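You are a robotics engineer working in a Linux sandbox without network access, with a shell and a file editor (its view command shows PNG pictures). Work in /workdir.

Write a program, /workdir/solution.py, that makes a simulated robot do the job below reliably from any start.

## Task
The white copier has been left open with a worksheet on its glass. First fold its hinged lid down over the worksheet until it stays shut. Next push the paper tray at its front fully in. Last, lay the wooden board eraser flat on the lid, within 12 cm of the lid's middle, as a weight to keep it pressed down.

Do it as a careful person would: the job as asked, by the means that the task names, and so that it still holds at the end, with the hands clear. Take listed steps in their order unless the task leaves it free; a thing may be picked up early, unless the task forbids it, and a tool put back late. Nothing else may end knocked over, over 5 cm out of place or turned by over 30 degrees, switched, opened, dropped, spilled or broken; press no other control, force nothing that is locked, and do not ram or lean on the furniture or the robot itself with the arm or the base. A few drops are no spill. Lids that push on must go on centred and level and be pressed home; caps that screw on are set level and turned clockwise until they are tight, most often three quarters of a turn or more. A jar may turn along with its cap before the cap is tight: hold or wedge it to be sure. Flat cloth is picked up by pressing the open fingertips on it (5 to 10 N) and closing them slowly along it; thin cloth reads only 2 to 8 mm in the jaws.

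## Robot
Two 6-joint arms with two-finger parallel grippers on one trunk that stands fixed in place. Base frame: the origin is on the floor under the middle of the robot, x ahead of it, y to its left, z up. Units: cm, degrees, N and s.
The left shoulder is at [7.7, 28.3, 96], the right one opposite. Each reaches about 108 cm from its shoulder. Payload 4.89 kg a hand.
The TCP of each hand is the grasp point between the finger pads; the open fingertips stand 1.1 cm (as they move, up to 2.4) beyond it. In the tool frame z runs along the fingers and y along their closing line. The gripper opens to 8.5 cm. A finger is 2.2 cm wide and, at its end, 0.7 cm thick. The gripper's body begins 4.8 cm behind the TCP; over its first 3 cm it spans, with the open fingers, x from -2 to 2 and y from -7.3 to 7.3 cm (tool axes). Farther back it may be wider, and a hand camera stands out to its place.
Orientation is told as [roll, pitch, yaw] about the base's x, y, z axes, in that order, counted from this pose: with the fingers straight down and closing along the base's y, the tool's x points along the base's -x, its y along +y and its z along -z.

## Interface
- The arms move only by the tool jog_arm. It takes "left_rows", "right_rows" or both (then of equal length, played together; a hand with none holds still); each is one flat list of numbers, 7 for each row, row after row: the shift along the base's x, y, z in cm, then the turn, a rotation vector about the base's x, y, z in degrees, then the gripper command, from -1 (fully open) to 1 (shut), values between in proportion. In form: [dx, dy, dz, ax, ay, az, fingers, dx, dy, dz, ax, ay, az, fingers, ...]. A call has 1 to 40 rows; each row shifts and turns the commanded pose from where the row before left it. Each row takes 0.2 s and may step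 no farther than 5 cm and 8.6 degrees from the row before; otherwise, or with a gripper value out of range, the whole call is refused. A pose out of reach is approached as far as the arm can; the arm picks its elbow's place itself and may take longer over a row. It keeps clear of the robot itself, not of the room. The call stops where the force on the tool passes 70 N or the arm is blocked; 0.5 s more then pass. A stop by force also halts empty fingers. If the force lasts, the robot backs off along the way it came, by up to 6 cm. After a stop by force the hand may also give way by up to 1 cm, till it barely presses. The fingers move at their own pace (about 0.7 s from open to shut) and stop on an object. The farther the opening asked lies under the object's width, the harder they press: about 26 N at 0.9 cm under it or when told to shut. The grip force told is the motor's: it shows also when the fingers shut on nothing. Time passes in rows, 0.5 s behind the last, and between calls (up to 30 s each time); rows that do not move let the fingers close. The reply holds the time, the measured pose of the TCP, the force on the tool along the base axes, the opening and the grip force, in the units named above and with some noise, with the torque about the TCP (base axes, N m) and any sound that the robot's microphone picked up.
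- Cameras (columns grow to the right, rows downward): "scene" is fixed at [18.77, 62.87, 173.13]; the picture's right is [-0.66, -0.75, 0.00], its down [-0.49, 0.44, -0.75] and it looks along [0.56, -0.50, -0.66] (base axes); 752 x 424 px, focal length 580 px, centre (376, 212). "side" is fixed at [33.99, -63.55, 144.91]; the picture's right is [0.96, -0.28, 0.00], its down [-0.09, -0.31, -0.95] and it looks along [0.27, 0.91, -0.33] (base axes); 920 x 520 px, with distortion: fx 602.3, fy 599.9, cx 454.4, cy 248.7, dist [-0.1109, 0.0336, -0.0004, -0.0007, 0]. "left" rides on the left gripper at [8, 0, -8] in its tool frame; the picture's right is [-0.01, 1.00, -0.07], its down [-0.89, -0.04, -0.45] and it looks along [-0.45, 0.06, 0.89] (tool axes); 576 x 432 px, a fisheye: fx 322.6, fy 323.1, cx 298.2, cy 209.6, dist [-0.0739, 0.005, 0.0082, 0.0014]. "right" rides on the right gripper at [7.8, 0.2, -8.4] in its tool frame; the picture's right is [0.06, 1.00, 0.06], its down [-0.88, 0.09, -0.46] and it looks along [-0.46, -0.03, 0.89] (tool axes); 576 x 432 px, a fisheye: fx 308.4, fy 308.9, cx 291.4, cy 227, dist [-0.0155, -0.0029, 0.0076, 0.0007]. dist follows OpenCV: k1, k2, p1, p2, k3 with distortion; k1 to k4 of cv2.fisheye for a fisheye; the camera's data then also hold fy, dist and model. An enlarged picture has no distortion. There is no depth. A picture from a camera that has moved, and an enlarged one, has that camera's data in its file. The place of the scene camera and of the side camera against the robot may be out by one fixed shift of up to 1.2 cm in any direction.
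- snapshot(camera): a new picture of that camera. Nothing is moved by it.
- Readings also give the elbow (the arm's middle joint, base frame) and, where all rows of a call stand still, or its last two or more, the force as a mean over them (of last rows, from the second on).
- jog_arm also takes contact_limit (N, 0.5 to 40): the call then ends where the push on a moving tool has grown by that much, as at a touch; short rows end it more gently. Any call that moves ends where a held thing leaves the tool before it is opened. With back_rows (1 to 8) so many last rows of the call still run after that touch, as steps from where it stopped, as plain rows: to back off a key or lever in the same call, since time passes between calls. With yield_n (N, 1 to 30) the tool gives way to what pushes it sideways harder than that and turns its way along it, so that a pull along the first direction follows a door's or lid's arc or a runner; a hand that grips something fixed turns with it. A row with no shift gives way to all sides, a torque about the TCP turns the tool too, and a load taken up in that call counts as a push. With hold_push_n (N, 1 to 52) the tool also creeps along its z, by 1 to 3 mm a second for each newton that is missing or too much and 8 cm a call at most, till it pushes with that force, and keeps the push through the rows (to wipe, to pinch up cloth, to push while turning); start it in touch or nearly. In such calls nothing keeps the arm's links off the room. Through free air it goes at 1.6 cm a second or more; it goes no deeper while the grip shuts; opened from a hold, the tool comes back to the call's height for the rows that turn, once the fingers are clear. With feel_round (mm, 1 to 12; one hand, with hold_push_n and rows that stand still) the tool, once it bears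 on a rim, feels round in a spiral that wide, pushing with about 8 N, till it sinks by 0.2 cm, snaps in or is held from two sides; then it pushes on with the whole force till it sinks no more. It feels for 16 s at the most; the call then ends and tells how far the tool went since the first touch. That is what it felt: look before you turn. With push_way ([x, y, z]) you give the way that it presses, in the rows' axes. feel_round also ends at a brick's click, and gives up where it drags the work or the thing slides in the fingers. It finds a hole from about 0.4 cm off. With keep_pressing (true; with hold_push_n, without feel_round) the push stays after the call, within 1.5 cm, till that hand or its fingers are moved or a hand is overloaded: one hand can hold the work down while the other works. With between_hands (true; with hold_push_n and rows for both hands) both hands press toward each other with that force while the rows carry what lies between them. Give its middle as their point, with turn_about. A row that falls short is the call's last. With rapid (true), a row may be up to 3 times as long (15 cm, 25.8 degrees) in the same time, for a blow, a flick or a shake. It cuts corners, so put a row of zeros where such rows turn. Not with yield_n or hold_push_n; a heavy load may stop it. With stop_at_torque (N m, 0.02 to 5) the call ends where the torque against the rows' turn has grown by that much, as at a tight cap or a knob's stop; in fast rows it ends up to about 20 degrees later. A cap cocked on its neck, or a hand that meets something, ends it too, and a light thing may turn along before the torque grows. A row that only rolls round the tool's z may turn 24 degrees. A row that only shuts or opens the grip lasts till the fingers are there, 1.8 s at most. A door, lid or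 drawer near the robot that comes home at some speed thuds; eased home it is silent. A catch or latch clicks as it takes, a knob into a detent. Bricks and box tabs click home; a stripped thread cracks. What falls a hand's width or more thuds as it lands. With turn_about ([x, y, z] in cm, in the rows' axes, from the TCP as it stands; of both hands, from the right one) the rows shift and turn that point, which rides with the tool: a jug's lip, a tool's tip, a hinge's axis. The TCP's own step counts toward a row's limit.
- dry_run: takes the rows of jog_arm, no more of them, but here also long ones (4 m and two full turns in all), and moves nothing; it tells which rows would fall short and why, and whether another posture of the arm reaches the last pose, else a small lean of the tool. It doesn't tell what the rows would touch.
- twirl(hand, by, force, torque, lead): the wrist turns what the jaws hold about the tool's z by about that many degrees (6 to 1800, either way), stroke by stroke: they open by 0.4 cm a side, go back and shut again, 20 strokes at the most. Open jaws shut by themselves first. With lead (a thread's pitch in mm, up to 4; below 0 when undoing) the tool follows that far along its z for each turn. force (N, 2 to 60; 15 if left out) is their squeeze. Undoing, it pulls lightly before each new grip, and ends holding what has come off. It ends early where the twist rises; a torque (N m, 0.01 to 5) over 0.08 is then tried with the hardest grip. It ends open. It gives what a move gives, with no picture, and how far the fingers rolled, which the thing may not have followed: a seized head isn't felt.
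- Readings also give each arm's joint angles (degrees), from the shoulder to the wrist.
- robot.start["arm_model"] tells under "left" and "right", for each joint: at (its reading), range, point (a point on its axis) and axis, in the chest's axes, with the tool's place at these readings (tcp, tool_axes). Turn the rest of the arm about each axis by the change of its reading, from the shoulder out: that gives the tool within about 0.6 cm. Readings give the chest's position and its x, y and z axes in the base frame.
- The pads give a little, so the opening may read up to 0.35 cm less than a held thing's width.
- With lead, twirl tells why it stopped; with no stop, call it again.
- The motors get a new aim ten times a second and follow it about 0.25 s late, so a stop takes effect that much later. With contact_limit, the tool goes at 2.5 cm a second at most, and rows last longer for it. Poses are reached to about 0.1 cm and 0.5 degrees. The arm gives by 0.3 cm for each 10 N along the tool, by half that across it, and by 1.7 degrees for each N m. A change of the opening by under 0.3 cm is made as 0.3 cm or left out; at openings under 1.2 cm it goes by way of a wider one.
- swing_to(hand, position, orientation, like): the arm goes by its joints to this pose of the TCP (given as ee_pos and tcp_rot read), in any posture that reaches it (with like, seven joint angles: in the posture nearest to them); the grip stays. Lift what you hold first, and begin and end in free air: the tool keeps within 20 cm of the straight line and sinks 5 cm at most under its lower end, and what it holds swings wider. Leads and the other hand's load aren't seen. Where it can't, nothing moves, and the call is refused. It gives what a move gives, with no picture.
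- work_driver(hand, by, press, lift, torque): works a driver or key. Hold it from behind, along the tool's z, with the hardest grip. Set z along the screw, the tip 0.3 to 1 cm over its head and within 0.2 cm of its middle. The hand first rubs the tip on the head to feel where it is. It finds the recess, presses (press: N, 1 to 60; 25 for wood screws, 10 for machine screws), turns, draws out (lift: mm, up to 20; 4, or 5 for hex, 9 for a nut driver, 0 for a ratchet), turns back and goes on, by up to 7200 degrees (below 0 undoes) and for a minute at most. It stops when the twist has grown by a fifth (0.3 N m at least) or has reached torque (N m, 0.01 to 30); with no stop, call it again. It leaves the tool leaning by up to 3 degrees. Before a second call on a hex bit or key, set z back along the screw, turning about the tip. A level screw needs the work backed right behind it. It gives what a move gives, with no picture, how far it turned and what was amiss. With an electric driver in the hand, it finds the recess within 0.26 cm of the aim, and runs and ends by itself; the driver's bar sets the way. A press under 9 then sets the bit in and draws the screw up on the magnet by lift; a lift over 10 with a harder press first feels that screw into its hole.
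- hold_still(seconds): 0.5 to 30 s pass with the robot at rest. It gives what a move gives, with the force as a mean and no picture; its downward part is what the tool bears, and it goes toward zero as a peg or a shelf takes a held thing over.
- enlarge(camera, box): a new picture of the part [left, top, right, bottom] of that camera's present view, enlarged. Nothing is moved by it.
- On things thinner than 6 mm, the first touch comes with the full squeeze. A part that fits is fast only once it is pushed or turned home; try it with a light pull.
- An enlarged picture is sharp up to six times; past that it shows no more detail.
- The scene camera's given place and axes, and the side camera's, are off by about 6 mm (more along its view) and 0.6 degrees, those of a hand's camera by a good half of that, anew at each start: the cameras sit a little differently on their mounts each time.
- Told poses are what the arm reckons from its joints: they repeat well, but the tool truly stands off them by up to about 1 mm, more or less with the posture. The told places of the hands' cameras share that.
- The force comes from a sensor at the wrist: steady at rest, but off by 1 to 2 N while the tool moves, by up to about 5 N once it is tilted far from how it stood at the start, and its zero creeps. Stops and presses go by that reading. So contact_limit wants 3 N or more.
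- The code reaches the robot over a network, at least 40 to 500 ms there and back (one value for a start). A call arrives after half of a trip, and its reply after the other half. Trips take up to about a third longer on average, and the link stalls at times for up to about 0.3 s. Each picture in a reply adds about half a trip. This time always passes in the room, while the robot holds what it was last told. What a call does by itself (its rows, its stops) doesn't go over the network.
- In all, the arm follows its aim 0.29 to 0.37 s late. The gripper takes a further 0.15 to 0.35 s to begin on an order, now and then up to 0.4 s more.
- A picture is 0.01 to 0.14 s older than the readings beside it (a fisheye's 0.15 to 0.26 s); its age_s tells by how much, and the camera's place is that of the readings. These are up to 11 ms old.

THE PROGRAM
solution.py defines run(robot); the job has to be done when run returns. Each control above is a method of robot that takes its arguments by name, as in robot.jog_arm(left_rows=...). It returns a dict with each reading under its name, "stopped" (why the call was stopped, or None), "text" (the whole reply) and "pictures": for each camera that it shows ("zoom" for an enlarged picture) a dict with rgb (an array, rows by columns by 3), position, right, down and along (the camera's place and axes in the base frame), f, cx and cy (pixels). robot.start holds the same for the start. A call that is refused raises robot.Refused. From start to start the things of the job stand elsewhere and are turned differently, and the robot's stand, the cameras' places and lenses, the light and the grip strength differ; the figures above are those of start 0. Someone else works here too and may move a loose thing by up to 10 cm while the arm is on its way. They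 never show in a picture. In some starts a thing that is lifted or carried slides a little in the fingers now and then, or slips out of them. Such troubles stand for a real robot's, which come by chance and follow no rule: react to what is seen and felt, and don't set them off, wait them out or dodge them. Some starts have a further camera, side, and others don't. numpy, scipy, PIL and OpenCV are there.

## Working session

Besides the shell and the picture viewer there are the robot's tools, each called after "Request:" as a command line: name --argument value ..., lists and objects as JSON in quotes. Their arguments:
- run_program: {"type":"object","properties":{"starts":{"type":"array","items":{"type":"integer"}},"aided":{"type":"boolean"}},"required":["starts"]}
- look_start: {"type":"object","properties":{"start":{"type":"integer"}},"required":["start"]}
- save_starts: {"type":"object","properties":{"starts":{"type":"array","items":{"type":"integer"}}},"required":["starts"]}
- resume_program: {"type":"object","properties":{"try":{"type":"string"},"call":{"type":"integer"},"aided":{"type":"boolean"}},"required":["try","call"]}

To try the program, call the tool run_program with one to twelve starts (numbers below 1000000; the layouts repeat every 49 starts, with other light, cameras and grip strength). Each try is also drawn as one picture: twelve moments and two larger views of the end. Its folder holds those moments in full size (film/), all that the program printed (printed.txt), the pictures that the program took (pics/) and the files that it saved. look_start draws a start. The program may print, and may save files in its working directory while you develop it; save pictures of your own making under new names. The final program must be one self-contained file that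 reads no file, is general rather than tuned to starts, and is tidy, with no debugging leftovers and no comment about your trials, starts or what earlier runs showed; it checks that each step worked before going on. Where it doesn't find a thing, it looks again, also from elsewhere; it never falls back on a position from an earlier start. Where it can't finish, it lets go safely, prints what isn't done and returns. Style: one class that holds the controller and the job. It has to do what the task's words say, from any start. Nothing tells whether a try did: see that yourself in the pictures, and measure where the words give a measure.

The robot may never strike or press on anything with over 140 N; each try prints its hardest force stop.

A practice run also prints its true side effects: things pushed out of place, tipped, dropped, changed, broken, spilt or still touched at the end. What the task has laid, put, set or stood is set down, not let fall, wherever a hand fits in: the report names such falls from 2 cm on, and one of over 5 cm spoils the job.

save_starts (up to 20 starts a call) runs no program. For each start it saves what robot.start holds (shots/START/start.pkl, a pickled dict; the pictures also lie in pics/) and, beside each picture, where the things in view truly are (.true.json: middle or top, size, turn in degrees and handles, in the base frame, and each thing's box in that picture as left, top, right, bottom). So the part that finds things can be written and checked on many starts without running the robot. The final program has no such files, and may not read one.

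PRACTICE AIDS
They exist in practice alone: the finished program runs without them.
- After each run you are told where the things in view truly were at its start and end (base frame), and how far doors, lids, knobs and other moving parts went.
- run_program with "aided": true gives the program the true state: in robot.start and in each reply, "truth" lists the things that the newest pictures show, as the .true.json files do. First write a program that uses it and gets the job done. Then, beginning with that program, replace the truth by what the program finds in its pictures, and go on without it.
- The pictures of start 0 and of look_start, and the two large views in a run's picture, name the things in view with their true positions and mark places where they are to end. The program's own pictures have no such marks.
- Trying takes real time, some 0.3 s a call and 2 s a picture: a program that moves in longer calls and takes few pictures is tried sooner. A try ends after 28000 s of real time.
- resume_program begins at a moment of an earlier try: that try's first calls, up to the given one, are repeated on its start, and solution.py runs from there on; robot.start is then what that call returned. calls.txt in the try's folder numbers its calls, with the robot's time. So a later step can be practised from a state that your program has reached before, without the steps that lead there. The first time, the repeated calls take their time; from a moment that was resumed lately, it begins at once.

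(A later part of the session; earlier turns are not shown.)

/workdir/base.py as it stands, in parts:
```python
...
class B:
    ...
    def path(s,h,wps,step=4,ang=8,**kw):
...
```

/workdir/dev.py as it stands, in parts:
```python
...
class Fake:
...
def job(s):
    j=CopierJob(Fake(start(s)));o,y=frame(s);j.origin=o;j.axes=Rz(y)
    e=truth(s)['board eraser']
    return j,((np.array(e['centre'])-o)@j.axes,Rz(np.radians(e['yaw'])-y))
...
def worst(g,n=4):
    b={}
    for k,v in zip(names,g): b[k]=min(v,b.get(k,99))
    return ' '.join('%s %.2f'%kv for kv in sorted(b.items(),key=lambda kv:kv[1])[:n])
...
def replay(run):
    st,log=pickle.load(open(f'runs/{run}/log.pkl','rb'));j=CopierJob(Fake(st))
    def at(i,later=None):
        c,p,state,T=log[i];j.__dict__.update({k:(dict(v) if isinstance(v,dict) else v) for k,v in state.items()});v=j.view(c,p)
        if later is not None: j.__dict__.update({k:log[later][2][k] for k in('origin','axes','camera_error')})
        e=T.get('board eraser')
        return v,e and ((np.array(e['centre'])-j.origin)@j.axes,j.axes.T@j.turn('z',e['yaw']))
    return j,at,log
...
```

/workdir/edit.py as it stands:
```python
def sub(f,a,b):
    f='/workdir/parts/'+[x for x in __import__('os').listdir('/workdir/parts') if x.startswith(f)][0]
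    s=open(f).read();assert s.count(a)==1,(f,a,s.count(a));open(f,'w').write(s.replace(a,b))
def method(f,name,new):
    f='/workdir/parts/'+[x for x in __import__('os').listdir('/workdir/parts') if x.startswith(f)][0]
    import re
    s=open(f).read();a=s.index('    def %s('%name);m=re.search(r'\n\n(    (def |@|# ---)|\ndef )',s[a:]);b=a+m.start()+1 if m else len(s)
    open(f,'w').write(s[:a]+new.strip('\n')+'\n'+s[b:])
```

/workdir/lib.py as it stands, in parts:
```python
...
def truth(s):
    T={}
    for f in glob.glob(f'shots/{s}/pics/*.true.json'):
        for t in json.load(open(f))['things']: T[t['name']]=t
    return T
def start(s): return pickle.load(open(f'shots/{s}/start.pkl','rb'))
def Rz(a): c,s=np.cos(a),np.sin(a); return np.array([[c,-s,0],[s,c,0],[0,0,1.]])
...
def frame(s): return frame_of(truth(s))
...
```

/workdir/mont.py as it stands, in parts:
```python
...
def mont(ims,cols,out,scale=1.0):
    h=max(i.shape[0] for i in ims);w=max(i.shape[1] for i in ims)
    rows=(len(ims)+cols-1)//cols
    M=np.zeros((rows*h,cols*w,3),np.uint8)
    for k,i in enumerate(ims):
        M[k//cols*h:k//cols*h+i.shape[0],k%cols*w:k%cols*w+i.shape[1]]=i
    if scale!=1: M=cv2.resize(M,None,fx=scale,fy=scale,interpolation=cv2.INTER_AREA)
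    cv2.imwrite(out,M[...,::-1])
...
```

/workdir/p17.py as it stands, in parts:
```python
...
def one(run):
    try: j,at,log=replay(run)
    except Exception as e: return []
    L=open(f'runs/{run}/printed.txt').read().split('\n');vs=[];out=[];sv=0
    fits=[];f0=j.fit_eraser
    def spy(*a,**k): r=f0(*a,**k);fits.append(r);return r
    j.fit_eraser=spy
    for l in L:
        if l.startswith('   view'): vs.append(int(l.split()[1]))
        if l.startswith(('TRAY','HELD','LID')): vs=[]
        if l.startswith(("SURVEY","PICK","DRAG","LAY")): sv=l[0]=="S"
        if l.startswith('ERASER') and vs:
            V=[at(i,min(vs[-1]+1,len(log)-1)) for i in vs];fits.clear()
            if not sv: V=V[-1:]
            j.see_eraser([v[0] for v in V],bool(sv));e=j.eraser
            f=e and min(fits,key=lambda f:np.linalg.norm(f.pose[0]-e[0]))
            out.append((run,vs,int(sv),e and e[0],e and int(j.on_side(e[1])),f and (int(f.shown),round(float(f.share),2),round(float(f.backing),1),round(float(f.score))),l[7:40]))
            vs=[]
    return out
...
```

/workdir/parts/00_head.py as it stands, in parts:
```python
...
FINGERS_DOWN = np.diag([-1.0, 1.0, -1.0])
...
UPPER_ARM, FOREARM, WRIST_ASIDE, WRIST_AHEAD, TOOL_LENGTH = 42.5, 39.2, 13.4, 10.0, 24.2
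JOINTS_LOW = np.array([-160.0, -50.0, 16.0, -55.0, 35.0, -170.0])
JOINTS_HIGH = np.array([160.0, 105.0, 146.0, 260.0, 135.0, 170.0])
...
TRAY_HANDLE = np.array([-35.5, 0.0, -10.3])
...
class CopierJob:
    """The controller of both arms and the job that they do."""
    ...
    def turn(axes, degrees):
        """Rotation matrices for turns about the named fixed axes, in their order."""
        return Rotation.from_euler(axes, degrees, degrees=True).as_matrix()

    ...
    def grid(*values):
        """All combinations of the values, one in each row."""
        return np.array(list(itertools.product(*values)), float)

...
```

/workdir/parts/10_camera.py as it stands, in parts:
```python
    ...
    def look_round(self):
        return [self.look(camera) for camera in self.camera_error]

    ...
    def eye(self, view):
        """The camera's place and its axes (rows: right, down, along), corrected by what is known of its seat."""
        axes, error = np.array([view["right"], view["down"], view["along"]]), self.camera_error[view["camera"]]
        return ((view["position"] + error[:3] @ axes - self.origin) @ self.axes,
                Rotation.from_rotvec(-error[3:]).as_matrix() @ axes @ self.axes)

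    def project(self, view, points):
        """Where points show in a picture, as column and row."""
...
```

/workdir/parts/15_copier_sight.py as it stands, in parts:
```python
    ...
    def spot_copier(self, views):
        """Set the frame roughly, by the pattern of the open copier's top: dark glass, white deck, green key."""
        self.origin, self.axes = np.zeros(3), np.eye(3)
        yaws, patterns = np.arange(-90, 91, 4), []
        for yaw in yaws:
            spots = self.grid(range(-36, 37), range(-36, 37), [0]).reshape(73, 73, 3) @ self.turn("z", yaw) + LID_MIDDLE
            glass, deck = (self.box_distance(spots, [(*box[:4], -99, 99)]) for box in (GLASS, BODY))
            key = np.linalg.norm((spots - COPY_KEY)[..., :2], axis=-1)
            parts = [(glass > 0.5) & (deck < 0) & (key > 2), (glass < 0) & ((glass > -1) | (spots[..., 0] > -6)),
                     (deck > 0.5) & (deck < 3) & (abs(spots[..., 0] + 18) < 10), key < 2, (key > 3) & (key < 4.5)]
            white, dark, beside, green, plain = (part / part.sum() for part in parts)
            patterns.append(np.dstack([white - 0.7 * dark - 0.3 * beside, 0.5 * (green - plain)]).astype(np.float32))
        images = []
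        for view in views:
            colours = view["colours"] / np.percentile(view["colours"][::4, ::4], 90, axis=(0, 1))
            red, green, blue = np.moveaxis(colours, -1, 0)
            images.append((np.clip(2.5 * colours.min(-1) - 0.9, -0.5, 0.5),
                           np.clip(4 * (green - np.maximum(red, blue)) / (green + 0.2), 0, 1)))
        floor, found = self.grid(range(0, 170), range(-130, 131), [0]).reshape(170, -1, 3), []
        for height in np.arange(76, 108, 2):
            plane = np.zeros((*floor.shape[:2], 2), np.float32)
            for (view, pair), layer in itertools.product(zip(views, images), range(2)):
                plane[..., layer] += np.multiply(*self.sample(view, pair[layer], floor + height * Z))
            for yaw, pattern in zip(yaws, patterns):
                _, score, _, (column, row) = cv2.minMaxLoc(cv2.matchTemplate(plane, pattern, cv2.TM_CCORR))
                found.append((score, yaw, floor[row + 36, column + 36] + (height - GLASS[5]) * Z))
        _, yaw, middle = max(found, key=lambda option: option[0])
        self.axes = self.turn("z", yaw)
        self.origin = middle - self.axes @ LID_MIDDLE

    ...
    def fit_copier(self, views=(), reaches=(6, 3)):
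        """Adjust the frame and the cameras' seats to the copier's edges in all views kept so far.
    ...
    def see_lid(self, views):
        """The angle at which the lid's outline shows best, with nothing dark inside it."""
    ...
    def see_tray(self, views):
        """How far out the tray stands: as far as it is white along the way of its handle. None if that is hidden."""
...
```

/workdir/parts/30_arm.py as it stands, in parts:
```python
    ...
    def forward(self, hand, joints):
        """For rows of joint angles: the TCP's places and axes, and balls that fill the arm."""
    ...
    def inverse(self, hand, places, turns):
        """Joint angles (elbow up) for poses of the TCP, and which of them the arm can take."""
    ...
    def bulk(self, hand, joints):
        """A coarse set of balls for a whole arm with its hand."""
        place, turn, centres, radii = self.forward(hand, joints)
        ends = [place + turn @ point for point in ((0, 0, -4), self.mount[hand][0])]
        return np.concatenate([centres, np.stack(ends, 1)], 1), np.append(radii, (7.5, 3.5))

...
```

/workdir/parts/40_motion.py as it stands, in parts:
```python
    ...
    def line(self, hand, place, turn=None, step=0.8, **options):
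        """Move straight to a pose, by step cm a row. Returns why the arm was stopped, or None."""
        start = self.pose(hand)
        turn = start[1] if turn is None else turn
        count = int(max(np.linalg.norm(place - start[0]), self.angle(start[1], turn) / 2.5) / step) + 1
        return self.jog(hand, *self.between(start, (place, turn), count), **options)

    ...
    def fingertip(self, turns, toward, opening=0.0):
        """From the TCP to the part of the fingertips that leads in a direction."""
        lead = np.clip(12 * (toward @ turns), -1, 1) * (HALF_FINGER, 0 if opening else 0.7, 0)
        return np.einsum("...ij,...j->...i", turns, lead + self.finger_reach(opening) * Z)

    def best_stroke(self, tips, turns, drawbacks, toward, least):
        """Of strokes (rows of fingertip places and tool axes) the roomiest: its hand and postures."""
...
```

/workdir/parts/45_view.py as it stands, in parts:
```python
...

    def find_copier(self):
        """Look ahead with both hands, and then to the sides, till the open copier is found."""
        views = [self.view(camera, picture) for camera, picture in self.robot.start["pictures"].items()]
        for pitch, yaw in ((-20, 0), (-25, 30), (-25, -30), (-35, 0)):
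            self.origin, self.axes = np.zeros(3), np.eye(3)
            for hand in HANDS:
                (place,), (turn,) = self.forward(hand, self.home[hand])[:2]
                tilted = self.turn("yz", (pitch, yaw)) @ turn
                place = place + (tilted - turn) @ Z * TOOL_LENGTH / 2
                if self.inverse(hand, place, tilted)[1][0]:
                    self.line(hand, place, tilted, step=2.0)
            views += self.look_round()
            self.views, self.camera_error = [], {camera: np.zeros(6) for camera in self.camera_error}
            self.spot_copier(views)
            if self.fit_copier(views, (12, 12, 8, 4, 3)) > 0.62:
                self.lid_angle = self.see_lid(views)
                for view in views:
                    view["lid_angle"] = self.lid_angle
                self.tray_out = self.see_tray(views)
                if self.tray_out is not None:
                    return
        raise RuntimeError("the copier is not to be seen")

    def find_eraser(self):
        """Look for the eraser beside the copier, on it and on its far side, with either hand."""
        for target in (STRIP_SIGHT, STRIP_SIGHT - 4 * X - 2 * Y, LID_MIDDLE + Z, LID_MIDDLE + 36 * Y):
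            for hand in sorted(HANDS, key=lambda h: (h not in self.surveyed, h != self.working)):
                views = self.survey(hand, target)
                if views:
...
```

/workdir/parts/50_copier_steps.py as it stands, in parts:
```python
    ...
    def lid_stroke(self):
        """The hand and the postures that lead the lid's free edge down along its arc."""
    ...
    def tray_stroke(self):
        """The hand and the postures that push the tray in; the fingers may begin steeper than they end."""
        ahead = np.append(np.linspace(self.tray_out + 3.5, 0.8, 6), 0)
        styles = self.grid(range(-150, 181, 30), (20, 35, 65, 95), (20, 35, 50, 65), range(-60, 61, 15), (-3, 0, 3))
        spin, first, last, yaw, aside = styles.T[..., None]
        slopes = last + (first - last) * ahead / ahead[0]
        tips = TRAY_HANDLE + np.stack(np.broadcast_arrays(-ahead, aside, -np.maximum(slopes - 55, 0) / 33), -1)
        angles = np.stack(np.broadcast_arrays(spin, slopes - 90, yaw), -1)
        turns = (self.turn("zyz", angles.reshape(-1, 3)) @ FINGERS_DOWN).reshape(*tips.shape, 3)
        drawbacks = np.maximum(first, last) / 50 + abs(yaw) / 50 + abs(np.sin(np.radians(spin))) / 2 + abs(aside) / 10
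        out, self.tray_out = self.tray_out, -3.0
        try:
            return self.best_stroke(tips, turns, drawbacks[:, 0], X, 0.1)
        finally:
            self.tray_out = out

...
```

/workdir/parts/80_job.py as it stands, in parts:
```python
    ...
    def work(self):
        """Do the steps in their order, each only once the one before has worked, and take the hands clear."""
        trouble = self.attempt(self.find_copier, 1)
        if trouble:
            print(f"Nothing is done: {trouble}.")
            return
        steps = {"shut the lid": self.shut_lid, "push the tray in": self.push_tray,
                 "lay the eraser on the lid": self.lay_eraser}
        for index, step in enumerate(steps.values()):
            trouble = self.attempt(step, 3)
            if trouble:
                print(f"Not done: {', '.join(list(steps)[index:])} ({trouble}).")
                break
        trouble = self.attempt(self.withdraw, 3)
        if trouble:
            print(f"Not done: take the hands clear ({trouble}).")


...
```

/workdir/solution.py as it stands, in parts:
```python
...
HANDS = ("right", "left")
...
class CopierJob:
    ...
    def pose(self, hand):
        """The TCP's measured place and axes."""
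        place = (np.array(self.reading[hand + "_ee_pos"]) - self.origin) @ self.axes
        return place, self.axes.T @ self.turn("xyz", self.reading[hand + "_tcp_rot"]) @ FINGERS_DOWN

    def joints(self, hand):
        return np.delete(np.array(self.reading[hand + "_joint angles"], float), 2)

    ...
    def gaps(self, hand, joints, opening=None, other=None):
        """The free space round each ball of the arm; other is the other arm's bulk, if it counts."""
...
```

```bash
cd /workdir && cp solution.py solution_v5_final.txt && python - <<'EOF'
from dev import *
np.set_printoptions(precision=1,suppress=True,linewidth=200)
for s in (42,91,140,189,238,287):
    j,e=job(s);st=start(s)
    print(s,'hinge',j.origin,'yaw %.1f'%np.degrees(frame(s)[1]),'eraser',e[0],'%.0f'%np.degrees(np.arctan2(e[1][1,0],e[1][0,0])),'bases',[(j.base[h]-j.origin)@j.axes for h in HANDS],'scene',st['pictures']['scene']['position'],'side',st['pictures'].get('side',{}).get('position'))
for h in HANDS: print(h,j.joints(h),j.pose(h)[0],j.gaps(h,j.joints(h)).min())
st=start(42);mont([st['pictures'][c]['rgb'] for c in ('scene','side','left','right')],2,'v/s42.png',0.7)
print('all layouts: left base, right base in the copier frame, yaw')
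for s in range(48):
    j,e=job(s);print(s,((j.base['left']-j.origin)@j.axes)[:2].round(),((j.base['right']-j.origin)@j.axes)[:2].round(),'%.0f'%np.degrees(frame(s)[1]),end=' | ')
EOF
OMP_NUM_THREADS=1 timeout 500 python sim.py "[42,91]" "[0,1,2,3]" | cut -c1-420
```

```text
42 hinge [  7.1 118.3  91.7] yaw 89.6 eraser [-14.1 -27.4 -10.5] -5 bases [array([-160.3,    0. ,    4.3]), array([-76.3,   0.6,   4.3])] scene [ 21.9  84.9 212.8] side [-58.4   3.3 151.4]
91 hinge [  7.1 118.3  91.7] yaw 89.6 eraser [-14.1 -27.4 -10.5] -5 bases [array([-160.3,    0. ,    4.3]), array([-76.3,   0.6,   4.3])] scene [ 10.6  71.9 214.6] side [-61.5   6.9 148.7]
140 hinge [  7.1 118.3  91.7] yaw 89.6 eraser [-14.1 -27.4 -10.5] -5 bases [array([-160.3,    0. ,    4.3]), array([-76.3,   0.6,   4.3])] scene [ 10.8  62.1 217.3] side [-82.2  47.3 132.2]
189 hinge [  7.1 118.3  91.7] yaw 89.6 eraser [-14.1 -27.4 -10.5] -5 bases [array([-160.3,    0. ,    4.3]), array([-76.3,   0.6,   4.3])] scene [-71.1  70.1 217.1] side [ -3.8  86.  210.1]
238 hinge [  7.1 118.3  91.7] yaw 89.6 eraser [-14.1 -27.4 -10.5] -5 bases [array([-160.3,    0. ,    4.3]), array([-76.3,   0.6,   4.3])] scene [-42.1  17.8 187.2] side [ 22.   64.5 217.3]
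287 hinge [  7.1 118.3  91.7] yaw 89.6 eraser [-14.1 -27.5 -10.5] -5 bases [array([-160.3,    0. ,    4.3]), array([-76.3,   0.6,   4.3])] scene [-49.8  25.1 183.2] side [  6.1  75.9 214.5]
right [40.1 11.7 53.  64.6 90.  40.1] [-115.1  -32.3   38.5] 7.0
left [-41.9 -29.6  86.3  56.8  90.  -41.9] [-71.6 -24.6  38.6] 4.835095405578613
all layouts: left base, right base in the copier frame, yaw
0 [-56.  52.] [-115.   -7.] 45 | 1 [-78.  75.] [-87.  -8.] 6 | 2 [-78.  79.] [-88.  -4.] 7 | 3 [-55.  50.] [-111.  -13.] 42 | 4 [-84.  68.] [-90. -16.] 5 | 5 [-91.  62.] [-97. -22.] 4 | 6 [-60.  44.] [-116.  -18.] 42 | 7 [-84.  74.] [-86. -10.] 2 | 8 [-98.  56.] [-105.  -27.] 4 | 9 [-92.  41.] [-101.  -42.] 6 | 10 [-104.   58.] [-99. -25.] -4 | 11 [-90.  78.] [-81.  -6.] -6 | 12 [-55.  57.] [-113.   -4.] 44 | 13 [-89.  58.] [-99. -25.] 6 | 14 [-81.  78.] [-76.  -6.] -4 | 15 [-51.  63.] [-109.    2.] 44 | 16 [-101.   58.] [-96. -26.] -3 | 17 [-100.   56.] [-98. -28.] -1 | 18 [-60.  64.] [-114.   -0.] 40 | 19 [-75.  76.] [-83.  -8.] 5 | 20 [-98.  55.] [-99. -29.] 1 | 21 [-54.  62.] [-107.   -3.] 39 | 22 [-82.  65.] [-76. -19.] -4 | 23 [-94.  61.] [-97. -23.] 2 | 24 [-97.  40.] [-98. -44.] 1 | 25 [-89.  70.] [-84. -14.] -3 | 26 [-83.  79.] [-85.  -5.] 1 | 27 [-54.  58.] [-113.   -1.] 45 | 28 [-56.  55.] [-109.  -10.] 39 | 29 [-52.  58.] [-110.   -2.] 44 | 30 [-93.  60.] [-98. -24.] 4 | 31 [-75.  75.] [-85.  -8.] 7 | 32 [-113.   56.] [-107.  -28.] -4 | 33 [-50.  63.] [-110.    5.] 46 | 34 [-78.  72.] [-85. -12.] 5 | 35 [-75.  42.] [-131.  -21.] 41 | 36 [-80.  74.] [-87.  -9.] 5 | 37 [-51.  49.] [-113.   -8.] 48 | 38 [-100.   63.] [-94. -20.] -4 | 39 [-56.  66.] [-111.    3.] 41 | 40 [-98.  49.] [-95. -34.] -2 | 41 [-55.  63.] [-110.   -1.] 41 | 42 [-76.   1.] [-160.    0.] 90 | 43 [-52.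  51.] [-112.   -8.] 46 | 44 [-96.  63.] [-106.  -20.] 7 | 45 [-100.   55.] [-97. -29.] -2 | 46 [-57.  46.] [-114.  -16.] 42 | 47 [-99.  37.] [-106.  -47.] 4 | 42/0 l FAIL tray neither arm reaches there least 4.32 lid spr 4.32 cpu 0s t 18
91/0 l FAIL tray neither arm reaches there least 4.32 lid spr 4.32 cpu 0s t 17
42/1 l FAIL tray neither arm reaches there least 4.32 lid spr 4.32 cpu 0s t 18
91/1 l FAIL tray neither arm reaches there least 4.32 lid spr 4.32 cpu 0s t 17
42/2 l FAIL tray neither arm reaches there least 4.32 lid spr 4.32 cpu 0s t 18
91/2 l FAIL tray neither arm reaches there least 4.32 lid spr 4.32 cpu 0s t 17
42/3 l FAIL tray neither arm reaches there least 4.32 lid spr 4.32 cpu 0s t 18
91/3 l FAIL tray neither arm reaches there least 4.32 lid spr 4.32 cpu 0s t 17
```

View /workdir/v/s42.png

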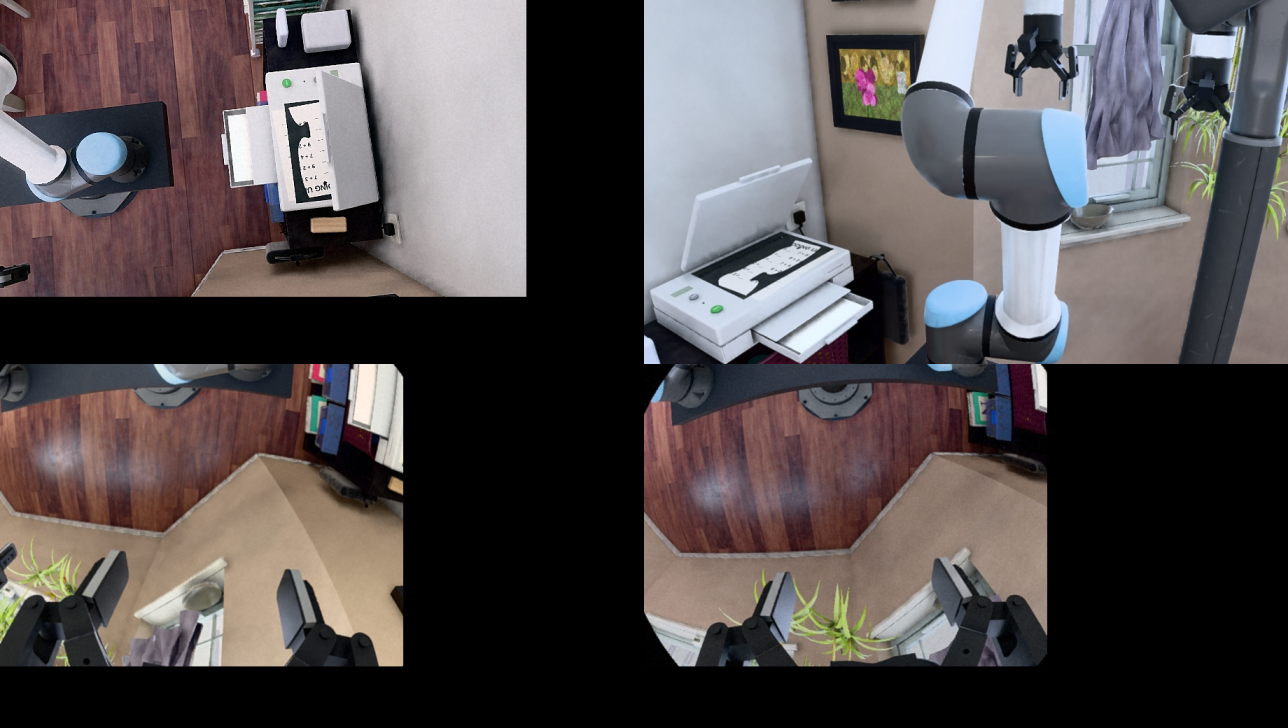

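```bash
cd /workdir && cat > g19.py <<'EOF'
from dev import *
np.set_printoptions(precision=1,suppress=True,linewidth=200)
j,e=job(42);print(j.robot.start['arm_model']['left']['range'])
o=j.origin.copy()
for dx,out in ((0,9.5),(0,12),(-6,11),(-10,11),(6,10)):
    j.origin=o+j.axes@(dx*X);j.lid_angle=0;j.tray_out=-3
    ahead=np.append(np.linspace(out+3.5,.8,6),0)
    styles=j.grid(range(-150,181,30),(20,35,50,65,80,95,110,125),(20,35,50,65),range(-90,91,15),(-3,0,3))
    spin,first,last,yaw,aside=styles.T[...,None]
    slopes=last+(first-last)*ahead/ahead[0]
    tips=TRAY_HANDLE+np.stack(np.broadcast_arrays(-ahead,aside,-np.maximum(slopes-55,0)/33),-1)
    angles=np.stack(np.broadcast_arrays(spin,slopes-90,yaw),-1)
    turns=j.turn('zyz',angles.reshape(-1,3))@FINGERS_DOWN
    places=tips.reshape(-1,3)-j.fingertip(turns,X);q,ok=j.inverse('left',places,turns);q=q.reshape(-1,7,6);ok=ok.reshape(-1,7).all(1)
    R=[]
    for st,p in zip(styles[ok],q[ok]):
        g=j.gaps('left',p,0.);R.append((g.min(),st,p[0],worst(g.min(0),2)))
    R=[r for r in R if r[0]>.1]
    print(dx,out,len(R),sorted({(int(r[1][1]),int(r[1][3])) for r in R}))
    for r in sorted(R,key=lambda r:-(3*min(r[0],1.1)-max(r[1][1:3])/50-abs(r[1][3])/50-abs(np.sin(np.radians(r[1][0])))/2))[:3]: print('   %.2f'%r[0],*r[1:])
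EOF
OMP_NUM_THREADS=1 python g19.py
```

```text
[[-170.0, 170.0], [-95.0, 112.0], [0.0, 0.0], [2.0, 164.0], [-66.0, 273.0], [-170.0, 170.0], [-175.0, 175.0]]
0 9.5 0 []
0 12 0 []
-6 11 0 []
-10 11 0 []
6 10 7 [(110, -45), (110, 45), (125, -45), (125, 45)]
   0.10 [-150.  110.   50.  -45.    3.] [-103.3    4.4  139.2  132.9  107.   152.9] pad 0.10 tip 0.53
   0.10 [-30. 110.  50.  45.  -3.] [-114.8    2.5  138.   121.6   83.3  -11.3] pad 0.10 tip 0.53
   0.10 [ 30. 110.  50. -45.   3.] [-103.3    4.4  139.2  132.9  107.   -27.1] pad 0.10 tip 0.53
```

```bash
cd /workdir && cat > g20.py <<'EOF'
from dev import *
np.set_printoptions(precision=1,suppress=True,linewidth=220)
j,e=job(42);j.lid_angle=0;j.tray_out=-3
def selfgap(q):
    c,r=j.forward('left',q)[2:];b,br=j.bulk('left',q)
    up=c[:,:5];far=b[:,15:];d=np.linalg.norm(up[:,:,None]-far[:,None],axis=-1)-7-br[15:]
    base=(j.base['left']-j.origin)@j.axes
    d2=np.min([np.linalg.norm(far-(base+t*Z),axis=-1)-8-br[15:] for t in (-10,-5,0,2)],0)
    return np.minimum(d.min((1,2)),d2.min(1))
for ahead in (0,6,14):
    print('ahead',ahead,'(bend/gap/selfgap) yaw',list(range(-90,91,30)))
    for slope in (20,35,50,65,80,95,110,125):
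        row=[]
        for yaw in range(-90,91,30):
            S=j.grid(range(-150,181,30),(-3,0,3));turns=j.turn('zyz',np.column_stack([S[:,0],0*S[:,0]+slope-90,0*S[:,0]+yaw]))@FINGERS_DOWN
            tips=TRAY_HANDLE+np.column_stack([0*S[:,0]-ahead,S[:,1],0*S[:,0]-max(slope-55,0)/33])
            q,_=j.inverse('left',tips-j.fingertip(turns,X),turns);p=j.forward('left',q)[0]
            ok=(np.linalg.norm(p-tips+j.fingertip(turns,X),axis=1)<.1)&(np.delete((q>JOINTS_LOW)&(q<JOINTS_HIGH),2,1)).all(1)
            g=j.gaps('left',q,0.).min(1);ok&=g>.1
            k=np.where(ok,q[:,2],999).argmin()
            row.append('%4.0f/%4.1f/%4.1f'%(q[k,2],g[k],selfgap(q)[k]) if ok.any() else ' '*13+'-')
        print('%4d'%slope,*row)
EOF
OMP_NUM_THREADS=1 python g20.py; grep -n "146\|JOINTS_HIGH" parts_v2/00_head.py kin.py base.py 2>/dev/null | head -5
```

```text
ahead 0 (bend/gap/selfgap) yaw [-90, -60, -30, 0, 30, 60, 90]
  20              -  140/ 0.1/13.0              -              -              -              -              -
  35              -              -  165/ 0.1/-1.8              -  156/ 0.1/ 1.4              -              -
  50              -              -  161/ 0.3/ 0.6  165/ 0.3/-2.4  158/ 0.3/ 2.8              -              -
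  65              -              -              -  156/ 0.2/ 3.4              -              -              -
  80  137/ 0.1/14.8  141/ 0.1/12.5  144/ 0.1/10.7  145/ 0.2/10.1  144/ 0.1/10.6  141/ 0.1/12.4  137/ 0.1/14.6
  95              -              -              -              -              -              -              -
 110              -              -              -              -              -              -              -
 125              -              -              -              -              -              -              -
ahead 6 (bend/gap/selfgap) yaw [-90, -60, -30, 0, 30, 60, 90]
  20  125/ 0.2/15.8  152/ 3.6/ 6.2              -              -              -              -              -
  35  131/ 1.9/15.4  149/ 5.1/ 8.0              -              -              -              -              -
  50  136/ 3.1/15.2  151/ 5.3/ 6.8  167/ 5.5/-4.4              -  166/ 5.5/-2.8  154/ 5.3/ 5.5  139/ 3.1/13.5
  65  141/ 3.6/12.6  151/ 4.9/ 6.8  160/ 5.2/ 0.1  165/ 5.3/-3.0  161/ 5.2/ 0.2  152/ 4.9/ 6.1  143/ 3.6/11.7
  80  144/ 3.8/10.6  149/ 4.2/ 8.3  152/ 4.6/ 6.1  154/ 4.8/ 5.0  152/ 4.6/ 6.0  149/ 4.2/ 8.1  145/ 3.8/10.3
  95  146/ 3.6/ 9.9  144/ 3.3/11.0  142/ 3.1/11.7  142/ 3.1/11.9  142/ 3.1/11.7  144/ 3.3/11.0  146/ 3.6/10.0
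 110  144/ 2.9/10.8  137/ 1.8/14.8  132/ 1.2/17.3  131/ 1.1/17.8  132/ 1.2/17.4  136/ 1.8/15.2  143/ 2.9/11.4
 125  141/ 1.9/12.4  130/ 2.3/18.1  122/ 1.0/20.9  120/ 0.2/21.6  122/ 1.0/21.1  129/ 2.3/18.3  139/ 1.9/13.6
ahead 14 (bend/gap/selfgap) yaw [-90, -60, -30, 0, 30, 60, 90]
  20  134/ 4.3/ 8.4              -              -              -              -              -              -
  35  140/ 5.3/ 7.5              -              -              -              -              -              -
  50  145/ 6.6/ 7.1              -              -              -              -  163/ 2.9/-1.2  149/ 6.5/ 8.1
  65  150/ 7.0/ 7.0  159/ 5.6/ 0.7              -              -  173/ 4.4/-8.6  163/ 5.0/-1.6  153/ 7.0/ 5.4
  80  155/ 7.0/ 3.8  159/ 6.8/ 1.1  162/ 6.3/-1.4  164/ 6.2/-2.9  163/ 6.3/-2.0  160/ 6.7/ 0.3  156/ 7.0/ 3.2
  95  157/ 7.0/ 2.5  155/ 7.0/ 3.9  154/ 7.0/ 4.8  153/ 7.0/ 5.0  154/ 7.0/ 4.8  155/ 7.0/ 4.0  156/ 7.0/ 2.8
 110  155/ 6.5/ 4.0  148/ 7.0/ 8.5  144/ 6.5/11.0  143/ 6.1/11.6  143/ 6.5/11.2  147/ 7.0/ 9.2  153/ 6.6/ 5.2
 125  151/ 5.4/ 6.7  140/ 6.0/12.8  134/ 4.4/14.5  132/ 3.9/14.6  134/ 4.4/14.3  139/ 6.0/12.1  148/ 5.5/ 6.3
parts_v2/00_head.py:22:JOINTS_HIGH = np.array([160.0, 105.0, 146.0, 260.0, 135.0, 170.0])
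```

```bash
cd /workdir && cat > g21.py <<'EOF'
from dev import *
ims=[]
def crop(j,v,centre,half,boxes):
    c=j.project(v,np.array(centre,float));r=half*v['f']/np.linalg.norm(j.eye(v)[0]-centre);k=220/r
    M=np.array([[k,0,220-k*c[0]],[0,k,160-k*c[1]]]);im=cv2.warpAffine(v['rgb'],M,(440,320),flags=cv2.INTER_CUBIC)
    for pts,col in boxes:
        for p in j.project(v,np.array(pts,float)): cv2.circle(im,(M@(*p,1)).astype(int).tolist(),2,col,-1)
    return im
for run in ('040_start148','040_start150','040_start159'):
    j,at,log=replay(run);L=open(f'runs/{run}/printed.txt').read().split('\n');vs=[];n=0
    for l in L:
        if l.startswith('   view'): vs.append((int(l.split()[1]),l.split()[2]))
        if l.startswith('STROKE'): h=l.split()[1]
        if l.startswith('TRAY'):
            n+=1
            if n==2: break
    last={c:i for i,c in vs}
    for c in (h,'side' if 'side' in last else 'scene'):
        v,_=at(last[c],vs[-1][0]+1)
        ims.append(crop(j,v,(-35,0,-10),15 if c!=h else 11,[(j.grid([-36],range(-13,14,2),[-8.6]),(255,0,0)),(j.grid([-35.5],range(-5,6,2),[-10.3]),(0,200,0))]))
mont(ims[::2]+ims[1::2],3,'v/tray.png')
EOF
python g21.py; grep -h -A0 "^STROKE" runs/0{34,36,39,40}_*/printed.txt | awk 'NR%2==0' | sort | uniq -c | sort -rn | head -20
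```

```text
     95 --
```

View /workdir/v/tray.png

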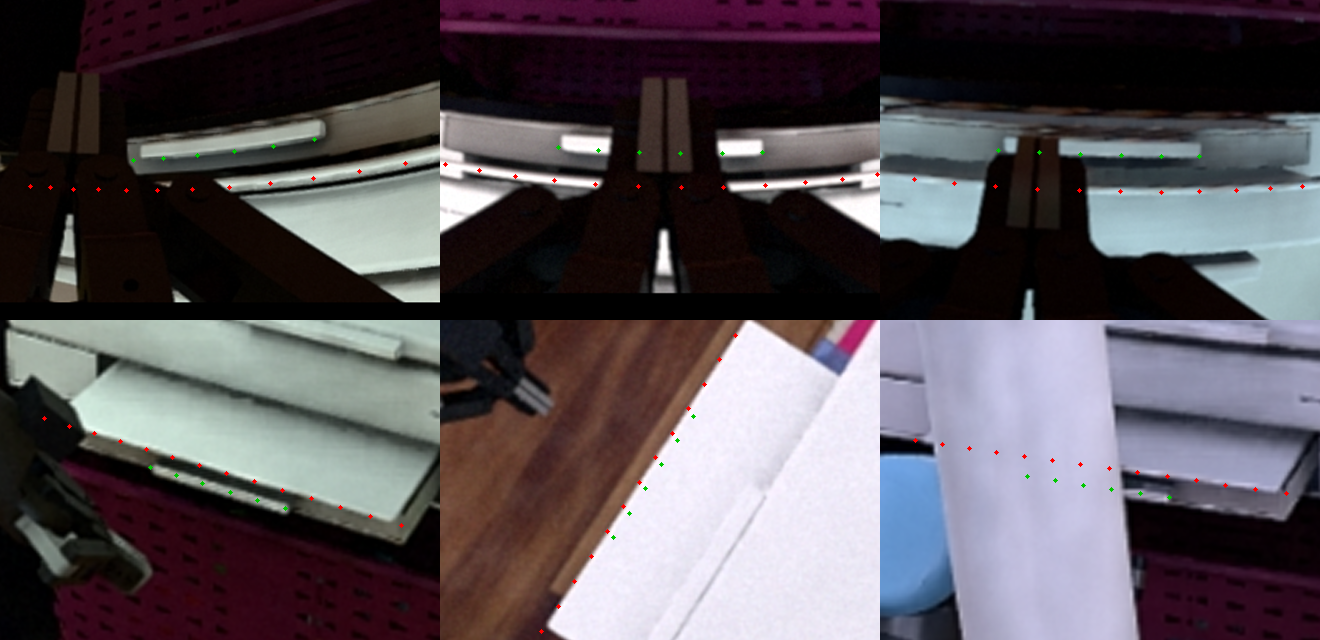

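```bash
cd /workdir && python - <<'EOF'
from edit import *
method('50','tray_stroke','''
    def tray_stroke(self):
        """The hand and the postures that push the tray in; the fingers may begin steeper and more from the side."""
        ahead = np.append(np.linspace(self.tray_out + 3.5, 0.8, 6), 0)
        styles = self.grid(range(-150, 181, 30), (20, 35, 65, 95), (10, 20, 35, 50, 65), range(-75, 76, 15), (0, 30),
                           (-3, 0, 3))
        spin, first, last, yaw, wider, aside = styles[abs(styles[:, 3]) + styles[:, 4] < 91].T[..., None]
        early = ahead / ahead[0]
        slopes, yaws = last + (first - last) * early, yaw + np.copysign(wider, yaw) * early
        tips = TRAY_HANDLE + np.stack(np.broadcast_arrays(-ahead, aside, -np.maximum(slopes - 55, 0) / 33), -1)
        angles = np.stack(np.broadcast_arrays(spin, slopes - 90, yaws), -1)
        turns = (self.turn("zyz", angles.reshape(-1, 3)) @ FINGERS_DOWN).reshape(*tips.shape, 3)
        drawbacks = ((np.maximum(first, last) + abs(yaw) + wider) / 50 + abs(np.sin(np.radians(spin))) / 2
                     + abs(aside) / 10 + np.maximum(abs(yaw) + wider - first - 55, 0) / 8 + (last < 20))
        out, self.tray_out = self.tray_out, -3.0
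        try:
            return self.best_stroke(tips, turns, drawbacks[:, 0], X, 0.1)
        finally:
            self.tray_out = out
''')
EOF
cat > g22.py <<'EOF'
import dev
from dev import *
from multiprocessing import Pool
np.set_printoptions(precision=0,suppress=True,linewidth=220)
def desc(j,h,path):
    R=j.forward(h,path[[0,-1]])[1];z=R[:,:,2]
    return '%s slope %s yaw %s xz %.1f bend %.0f %s'%(h[0],np.degrees(np.arcsin(-z[:,2])),np.degrees(np.arctan2(z[:,1],z[:,0])),R[1,2,0],path[:,2].max(),worst(j.gaps(h,path[-1:],0.)[0],1))
def one(a):
    dx,dy,out,lim=a;dev.JOINTS_HIGH[2]=lim
    j,e=job(42);j.origin=j.origin+j.axes@(dx,dy,0);j.lid_angle=0;j.tray_out=out;t=time.process_time()
    try: h,p=j.tray_stroke();j.tray_out=-3;return '%s %s %.1fs'%(a,desc(j,h,p),time.process_time()-t)
    except RuntimeError: return '%s -'%(a,)
if __name__=='__main__':
  with Pool(2) as p:
    for o in p.imap(one,[(dx,dy,out,lim) for lim in (146,152) for dx,dy,out in ((0,0,9.5),(0,0,12),(-4,0,10),(-8,0,10),(6,0,10),(12,0,10),(0,10,10),(0,-10,10),(-6,-8,11))]): print(o)
EOF
OMP_NUM_THREADS=1 python g22.py
```

```text
(0, 0, 9.5, 146) l slope [35. 10.] yaw [-90. -60.] xz 0.9 bend 139 tip 0.60 0.3s
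(0, 0, 12, 146) l slope [35. 10.] yaw [-90. -60.] xz 0.9 bend 142 tip 0.60 0.3s
(-4, 0, 10, 146) -
(-8, 0, 10, 146) -
(6, 0, 10, 146) -
(12, 0, 10, 146) l slope [85. 50.] yaw [180.   0.] xz -0.6 bend 146 pad 0.34 1.8s
(0, 10, 10, 146) l slope [65. 35.] yaw [-75. -45.] xz 0.7 bend 146 tip 0.42 0.4s
(0, -10, 10, 146) -
(-6, -8, 11, 146) -
(0, 0, 9.5, 152) l slope [35. 10.] yaw [-90. -60.] xz 0.9 bend 139 tip 0.60 0.4s
(0, 0, 12, 152) l slope [35. 10.] yaw [-90. -60.] xz 0.9 bend 142 tip 0.60 0.3s
(-4, 0, 10, 152) l slope [35. 20.] yaw [-90. -60.] xz 0.8 bend 148 cpl 0.11 0.3s
(-8, 0, 10, 152) -
(6, 0, 10, 152) l slope [85. 65.] yaw [180.   0.] xz -0.4 bend 147 pad 0.15 1.6s
(12, 0, 10, 152) l slope [85. 50.] yaw [180.   0.] xz -0.6 bend 146 pad 0.34 2.3s
(0, 10, 10, 152) l slope [65. 35.] yaw [-75. -45.] xz 0.7 bend 149 tip 0.42 0.6s
(0, -10, 10, 152) l slope [85. 65.] yaw [-180.   -0.] xz -0.4 bend 152 pad 0.15 0.4s
(-6, -8, 11, 152) -
```

```bash
cd /workdir && python - <<'EOF'
from edit import *
if '146.0' in open('parts/00_head.py').read():
    sub('00','105.0, 146.0, 260.0','105.0, 152.0, 260.0')
    sub('15','yaws, patterns = np.arange(-90, 91, 4), []','yaws, patterns = np.arange(-138, 139, 4), []')
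    sub('15','floor, found = self.grid(range(0, 170), range(-130, 131), [0]).reshape(170, -1, 3), []','floor, found = self.grid(range(-90, 170), range(-170, 171), [0]).reshape(260, -1, 3), []')
    method('45','find_copier','''
    def find_copier(self):
        """Look ahead with both hands, and then to the sides, till they have the open copier before them."""
        views = [self.view(camera, picture) for camera, picture in self.robot.start["pictures"].items()]
        glances = [(-20, 0), (-25, 30), (-25, -30), (-35, 0), (-25, 80), (-25, -80)]
        while glances:
            pitch, yaw = glances.pop(0)
            self.origin, self.axes = np.zeros(3), np.eye(3)
            for hand in HANDS:
                (place,), (turn,) = self.forward(hand, self.home[hand])[:2]
                tilted = self.turn("yz", (pitch, yaw)) @ turn
                place = place + (tilted - turn) @ Z * TOOL_LENGTH / 2
                if self.inverse(hand, place, tilted)[1][0]:
                    self.line(hand, place, tilted, step=2.0)
            views += self.look_round()
            self.views, self.camera_error = [], {camera: np.zeros(6) for camera in self.camera_error}
            self.spot_copier(views)
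            bearing = np.degrees(np.arctan2(self.origin[1], self.origin[0]))
            glances.sort(key=lambda glance: abs(glance[1] - bearing))
            if abs(yaw - bearing) < 50 and self.fit_copier(views, (12, 12, 8, 4, 3)) > 0.62:
                self.lid_angle = self.see_lid(views)
                for view in views:
                    view["lid_angle"] = self.lid_angle
                self.tray_out = self.see_tray(views)
                if self.tray_out is not None:
                    return
        raise RuntimeError("the copier is not to be seen")
''')
EOF
cat > g23.py <<'EOF'
from dev import *
from g22 import desc
from multiprocessing import Pool
OLD={};exec(''.join(open(f).read() for f in sorted(glob.glob('parts_v5/*.py'))),OLD)
def one(s):
    out=[];T=truth(s);o,y=frame(s)
    for C in (OLD['CopierJob'],CopierJob):
        j=C(Fake(start(s)));t=time.process_time()
        j.spot_copier([j.view(c,p) for c,p in j.robot.start['pictures'].items()]);err=np.linalg.norm(j.origin-o);t=time.process_time()-t
        j.origin,j.axes=o,Rz(y);j.lid_angle=T['copier lid']['now'];j.tray_out=T['copier paper tray']['now']
        a=j.lid_stroke();j.lid_angle=0
        try: b=j.tray_stroke();j.tray_out=-3;b=desc(j,*b)
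        except RuntimeError: b='-'
        out.append((desc(j,*a),b,'%.1f'%err,t))
    return s,out
with Pool(2) as p:
    R=p.map(one,[*range(48),91,140,189,238,287])
for s,(a,b) in R:
    for x,y in zip(a[:3],b[:3]):
        if x!=y: print(s,x,' => ',y)
print('spot cpu',np.mean([[a[3],b[3]] for s,(a,b) in R],0).round(1).tolist(),'bad spots',[(s,b[2]) for s,(a,b) in R if float(b[2])>4])
EOF
OMP_NUM_THREADS=1 timeout 570 python g23.py
```

```text
1 l slope [65. 20.] yaw [-45. -45.] xz -0.9 bend 92 pad 0.61  =>  l slope [20. 20.] yaw [-75. -45.] xz -0.9 bend 100 pad 0.61
2 l slope [65. 20.] yaw [-30. -30.] xz -0.9 bend 78 pad 0.72  =>  l slope [20. 20.] yaw [-75. -45.] xz -0.9 bend 93 pad 0.61
3 r slope [65. 20.] yaw [-0. -0.] xz -0.9 bend 121 pad 0.91  =>  r slope [20. 20.] yaw [30. -0.] xz -0.9 bend 129 pad 0.91
4 l slope [65. 20.] yaw [-30. -30.] xz -0.9 bend 95 pad 0.72  =>  r slope [65. 35.] yaw [-0. -0.] xz -0.8 bend 147 pad 0.63
6 r slope [65. 20.] yaw [ 0. -0.] xz -0.9 bend 112 pad 0.91  =>  r slope [20. 20.] yaw [30. -0.] xz -0.9 bend 123 pad 0.91
7 l slope [65. 20.] yaw [-30. -30.] xz -0.9 bend 85 pad 0.72  =>  l slope [20. 20.] yaw [-75. -45.] xz -0.9 bend 97 pad 0.61
11 l slope [65. 20.] yaw [-30. -30.] xz -0.9 bend 73 pad 0.72  =>  l slope [20. 20.] yaw [-75. -45.] xz -0.9 bend 87 pad 0.61
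14 l slope [65. 20.] yaw [-45. -45.] xz -0.9 bend 84 pad 0.61  =>  l slope [35. 20.] yaw [-75. -45.] xz -0.9 bend 95 pad 0.61
15 r slope [20. 20.] yaw [15. 15.] xz -0.9 bend 135 pad 0.83  =>  r slope [35. 20.] yaw [ 0. -0.] xz -0.9 bend 139 pad 0.91
19 l slope [65. 20.] yaw [-45. -45.] xz -0.9 bend 92 pad 0.61  =>  l slope [20. 20.] yaw [-75. -45.] xz -0.9 bend 100 pad 0.61
25 l slope [65. 20.] yaw [-30. -30.] xz -0.9 bend 89 pad 0.72  =>  l slope [20. 20.] yaw [-75. -45.] xz -0.9 bend 101 pad 0.61
26 l slope [65. 20.] yaw [-30. -30.] xz -0.9 bend 77 pad 0.72  =>  l slope [35. 20.] yaw [-75. -45.] xz -0.9 bend 94 pad 0.61
28 r slope [65. 20.] yaw [-0. -0.] xz -0.9 bend 125 pad 0.91  =>  r slope [35. 20.] yaw [30. -0.] xz -0.9 bend 135 pad 0.91
31 l slope [65. 20.] yaw [-45. -45.] xz -0.9 bend 94 pad 0.61  =>  l slope [20. 20.] yaw [-75. -45.] xz -0.9 bend 102 pad 0.61
34 l slope [65. 20.] yaw [-45. -45.] xz -0.9 bend 98 pad 0.61  =>  l slope [20. 20.] yaw [-75. -45.] xz -0.9 bend 105 pad 0.61
36 l slope [65. 20.] yaw [-30. -30.] xz -0.9 bend 87 pad 0.72  =>  l slope [20. 20.] yaw [-75. -45.] xz -0.9 bend 99 pad 0.61
37 r slope [65. 20.] yaw [0. 0.] xz -0.9 bend 119 pad 0.91  =>  r slope [35. 20.] yaw [30.  0.] xz -0.9 bend 128 pad 0.91
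42 -  =>  l slope [35. 10.] yaw [-90. -60.] xz 0.9 bend 139 tip 0.60
42 52.2  =>  0.6
43 r slope [65. 20.] yaw [0. 0.] xz -0.9 bend 119 pad 0.91  =>  r slope [35. 20.] yaw [30.  0.] xz -0.9 bend 128 pad 0.91
46 r slope [65. 20.] yaw [-0. -0.] xz -0.9 bend 114 pad 0.91  =>  r slope [20. 20.] yaw [30. -0.] xz -0.9 bend 123 pad 0.91
91 -  =>  l slope [35. 10.] yaw [-90. -60.] xz 0.9 bend 139 tip 0.60
91 53.2  =>  2.0
140 -  =>  l slope [35. 10.] yaw [-90. -60.] xz 0.9 bend 139 tip 0.60
140 55.3  =>  0.6
189 -  =>  l slope [35. 10.] yaw [-90. -60.] xz 0.9 bend 139 tip 0.60
189 118.1  =>  46.4
238 -  =>  l slope [35. 10.] yaw [-90. -60.] xz 0.9 bend 139 tip 0.60
238 53.2  =>  1.3
287 -  =>  l slope [35. 10.] yaw [-90. -60.] xz 0.9 bend 139 tip 0.60
287 112.9  =>  1.1
spot cpu [2.6, 5.7] bad spots [(189, '46.4')]
```

```bash
cd /workdir && python - <<'EOF'
from edit import *
sub('50','''        drawbacks = ((np.maximum(first, last) + abs(yaw) + wider) / 50 + abs(np.sin(np.radians(spin))) / 2
                     + abs(aside) / 10 + np.maximum(abs(yaw) + wider - first - 55, 0) / 8 + (last < 20))
''','''        drawbacks = np.maximum(first, last) / 50 + abs(yaw) / 50 + abs(np.sin(np.radians(spin))) / 2 + abs(aside) / 10
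        drawbacks += wider / 15 + np.maximum(abs(yaw) + wider - first - 55, 0) / 8 + (last < 20)
''')
from dev import *
st=start(189);j=CopierJob(Fake(st));V=[j.view(c,p) for c,p in st['pictures'].items()];j.spot_copier(V)
print(j.origin,np.degrees(np.arctan2(j.axes[1,0],j.axes[0,0])),j.fit_copier(V,(12,12,8,4,3)))
mont([st['pictures'][c]['rgb'] for c in ('scene','side')],2,'v/s42.png',0.6)
EOF
sed -i 's/j.spot_copier(\[j.view(c,p) for c,p in j.robot.start\[.pictures.\].items()\]);//' g23.py; OMP_NUM_THREADS=1 timeout 570 python g23.py | grep -v "^spot" | cut -c1-160
```

```text
[ 48.25 101.5   78.3 ] 2.0 0.1566265060240964
4 l slope [65. 20.] yaw [-30. -30.] xz -0.9 bend 95 pad 0.72  =>  r slope [65. 35.] yaw [-0. -0.] xz -0.8 bend 147 pad 0.63
15 r slope [20. 20.] yaw [15. 15.] xz -0.9 bend 135 pad 0.83  =>  r slope [35. 20.] yaw [ 0. -0.] xz -0.9 bend 139 pad 0.91
42 -  =>  l slope [35. 10.] yaw [-90. -60.] xz 0.9 bend 139 tip 0.60
91 -  =>  l slope [35. 10.] yaw [-90. -60.] xz 0.9 bend 139 tip 0.60
140 -  =>  l slope [35. 10.] yaw [-90. -60.] xz 0.9 bend 139 tip 0.60
189 -  =>  l slope [35. 10.] yaw [-90. -60.] xz 0.9 bend 139 tip 0.60
238 -  =>  l slope [35. 10.] yaw [-90. -60.] xz 0.9 bend 139 tip 0.60
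287 -  =>  l slope [35. 10.] yaw [-90. -60.] xz 0.9 bend 139 tip 0.60
```

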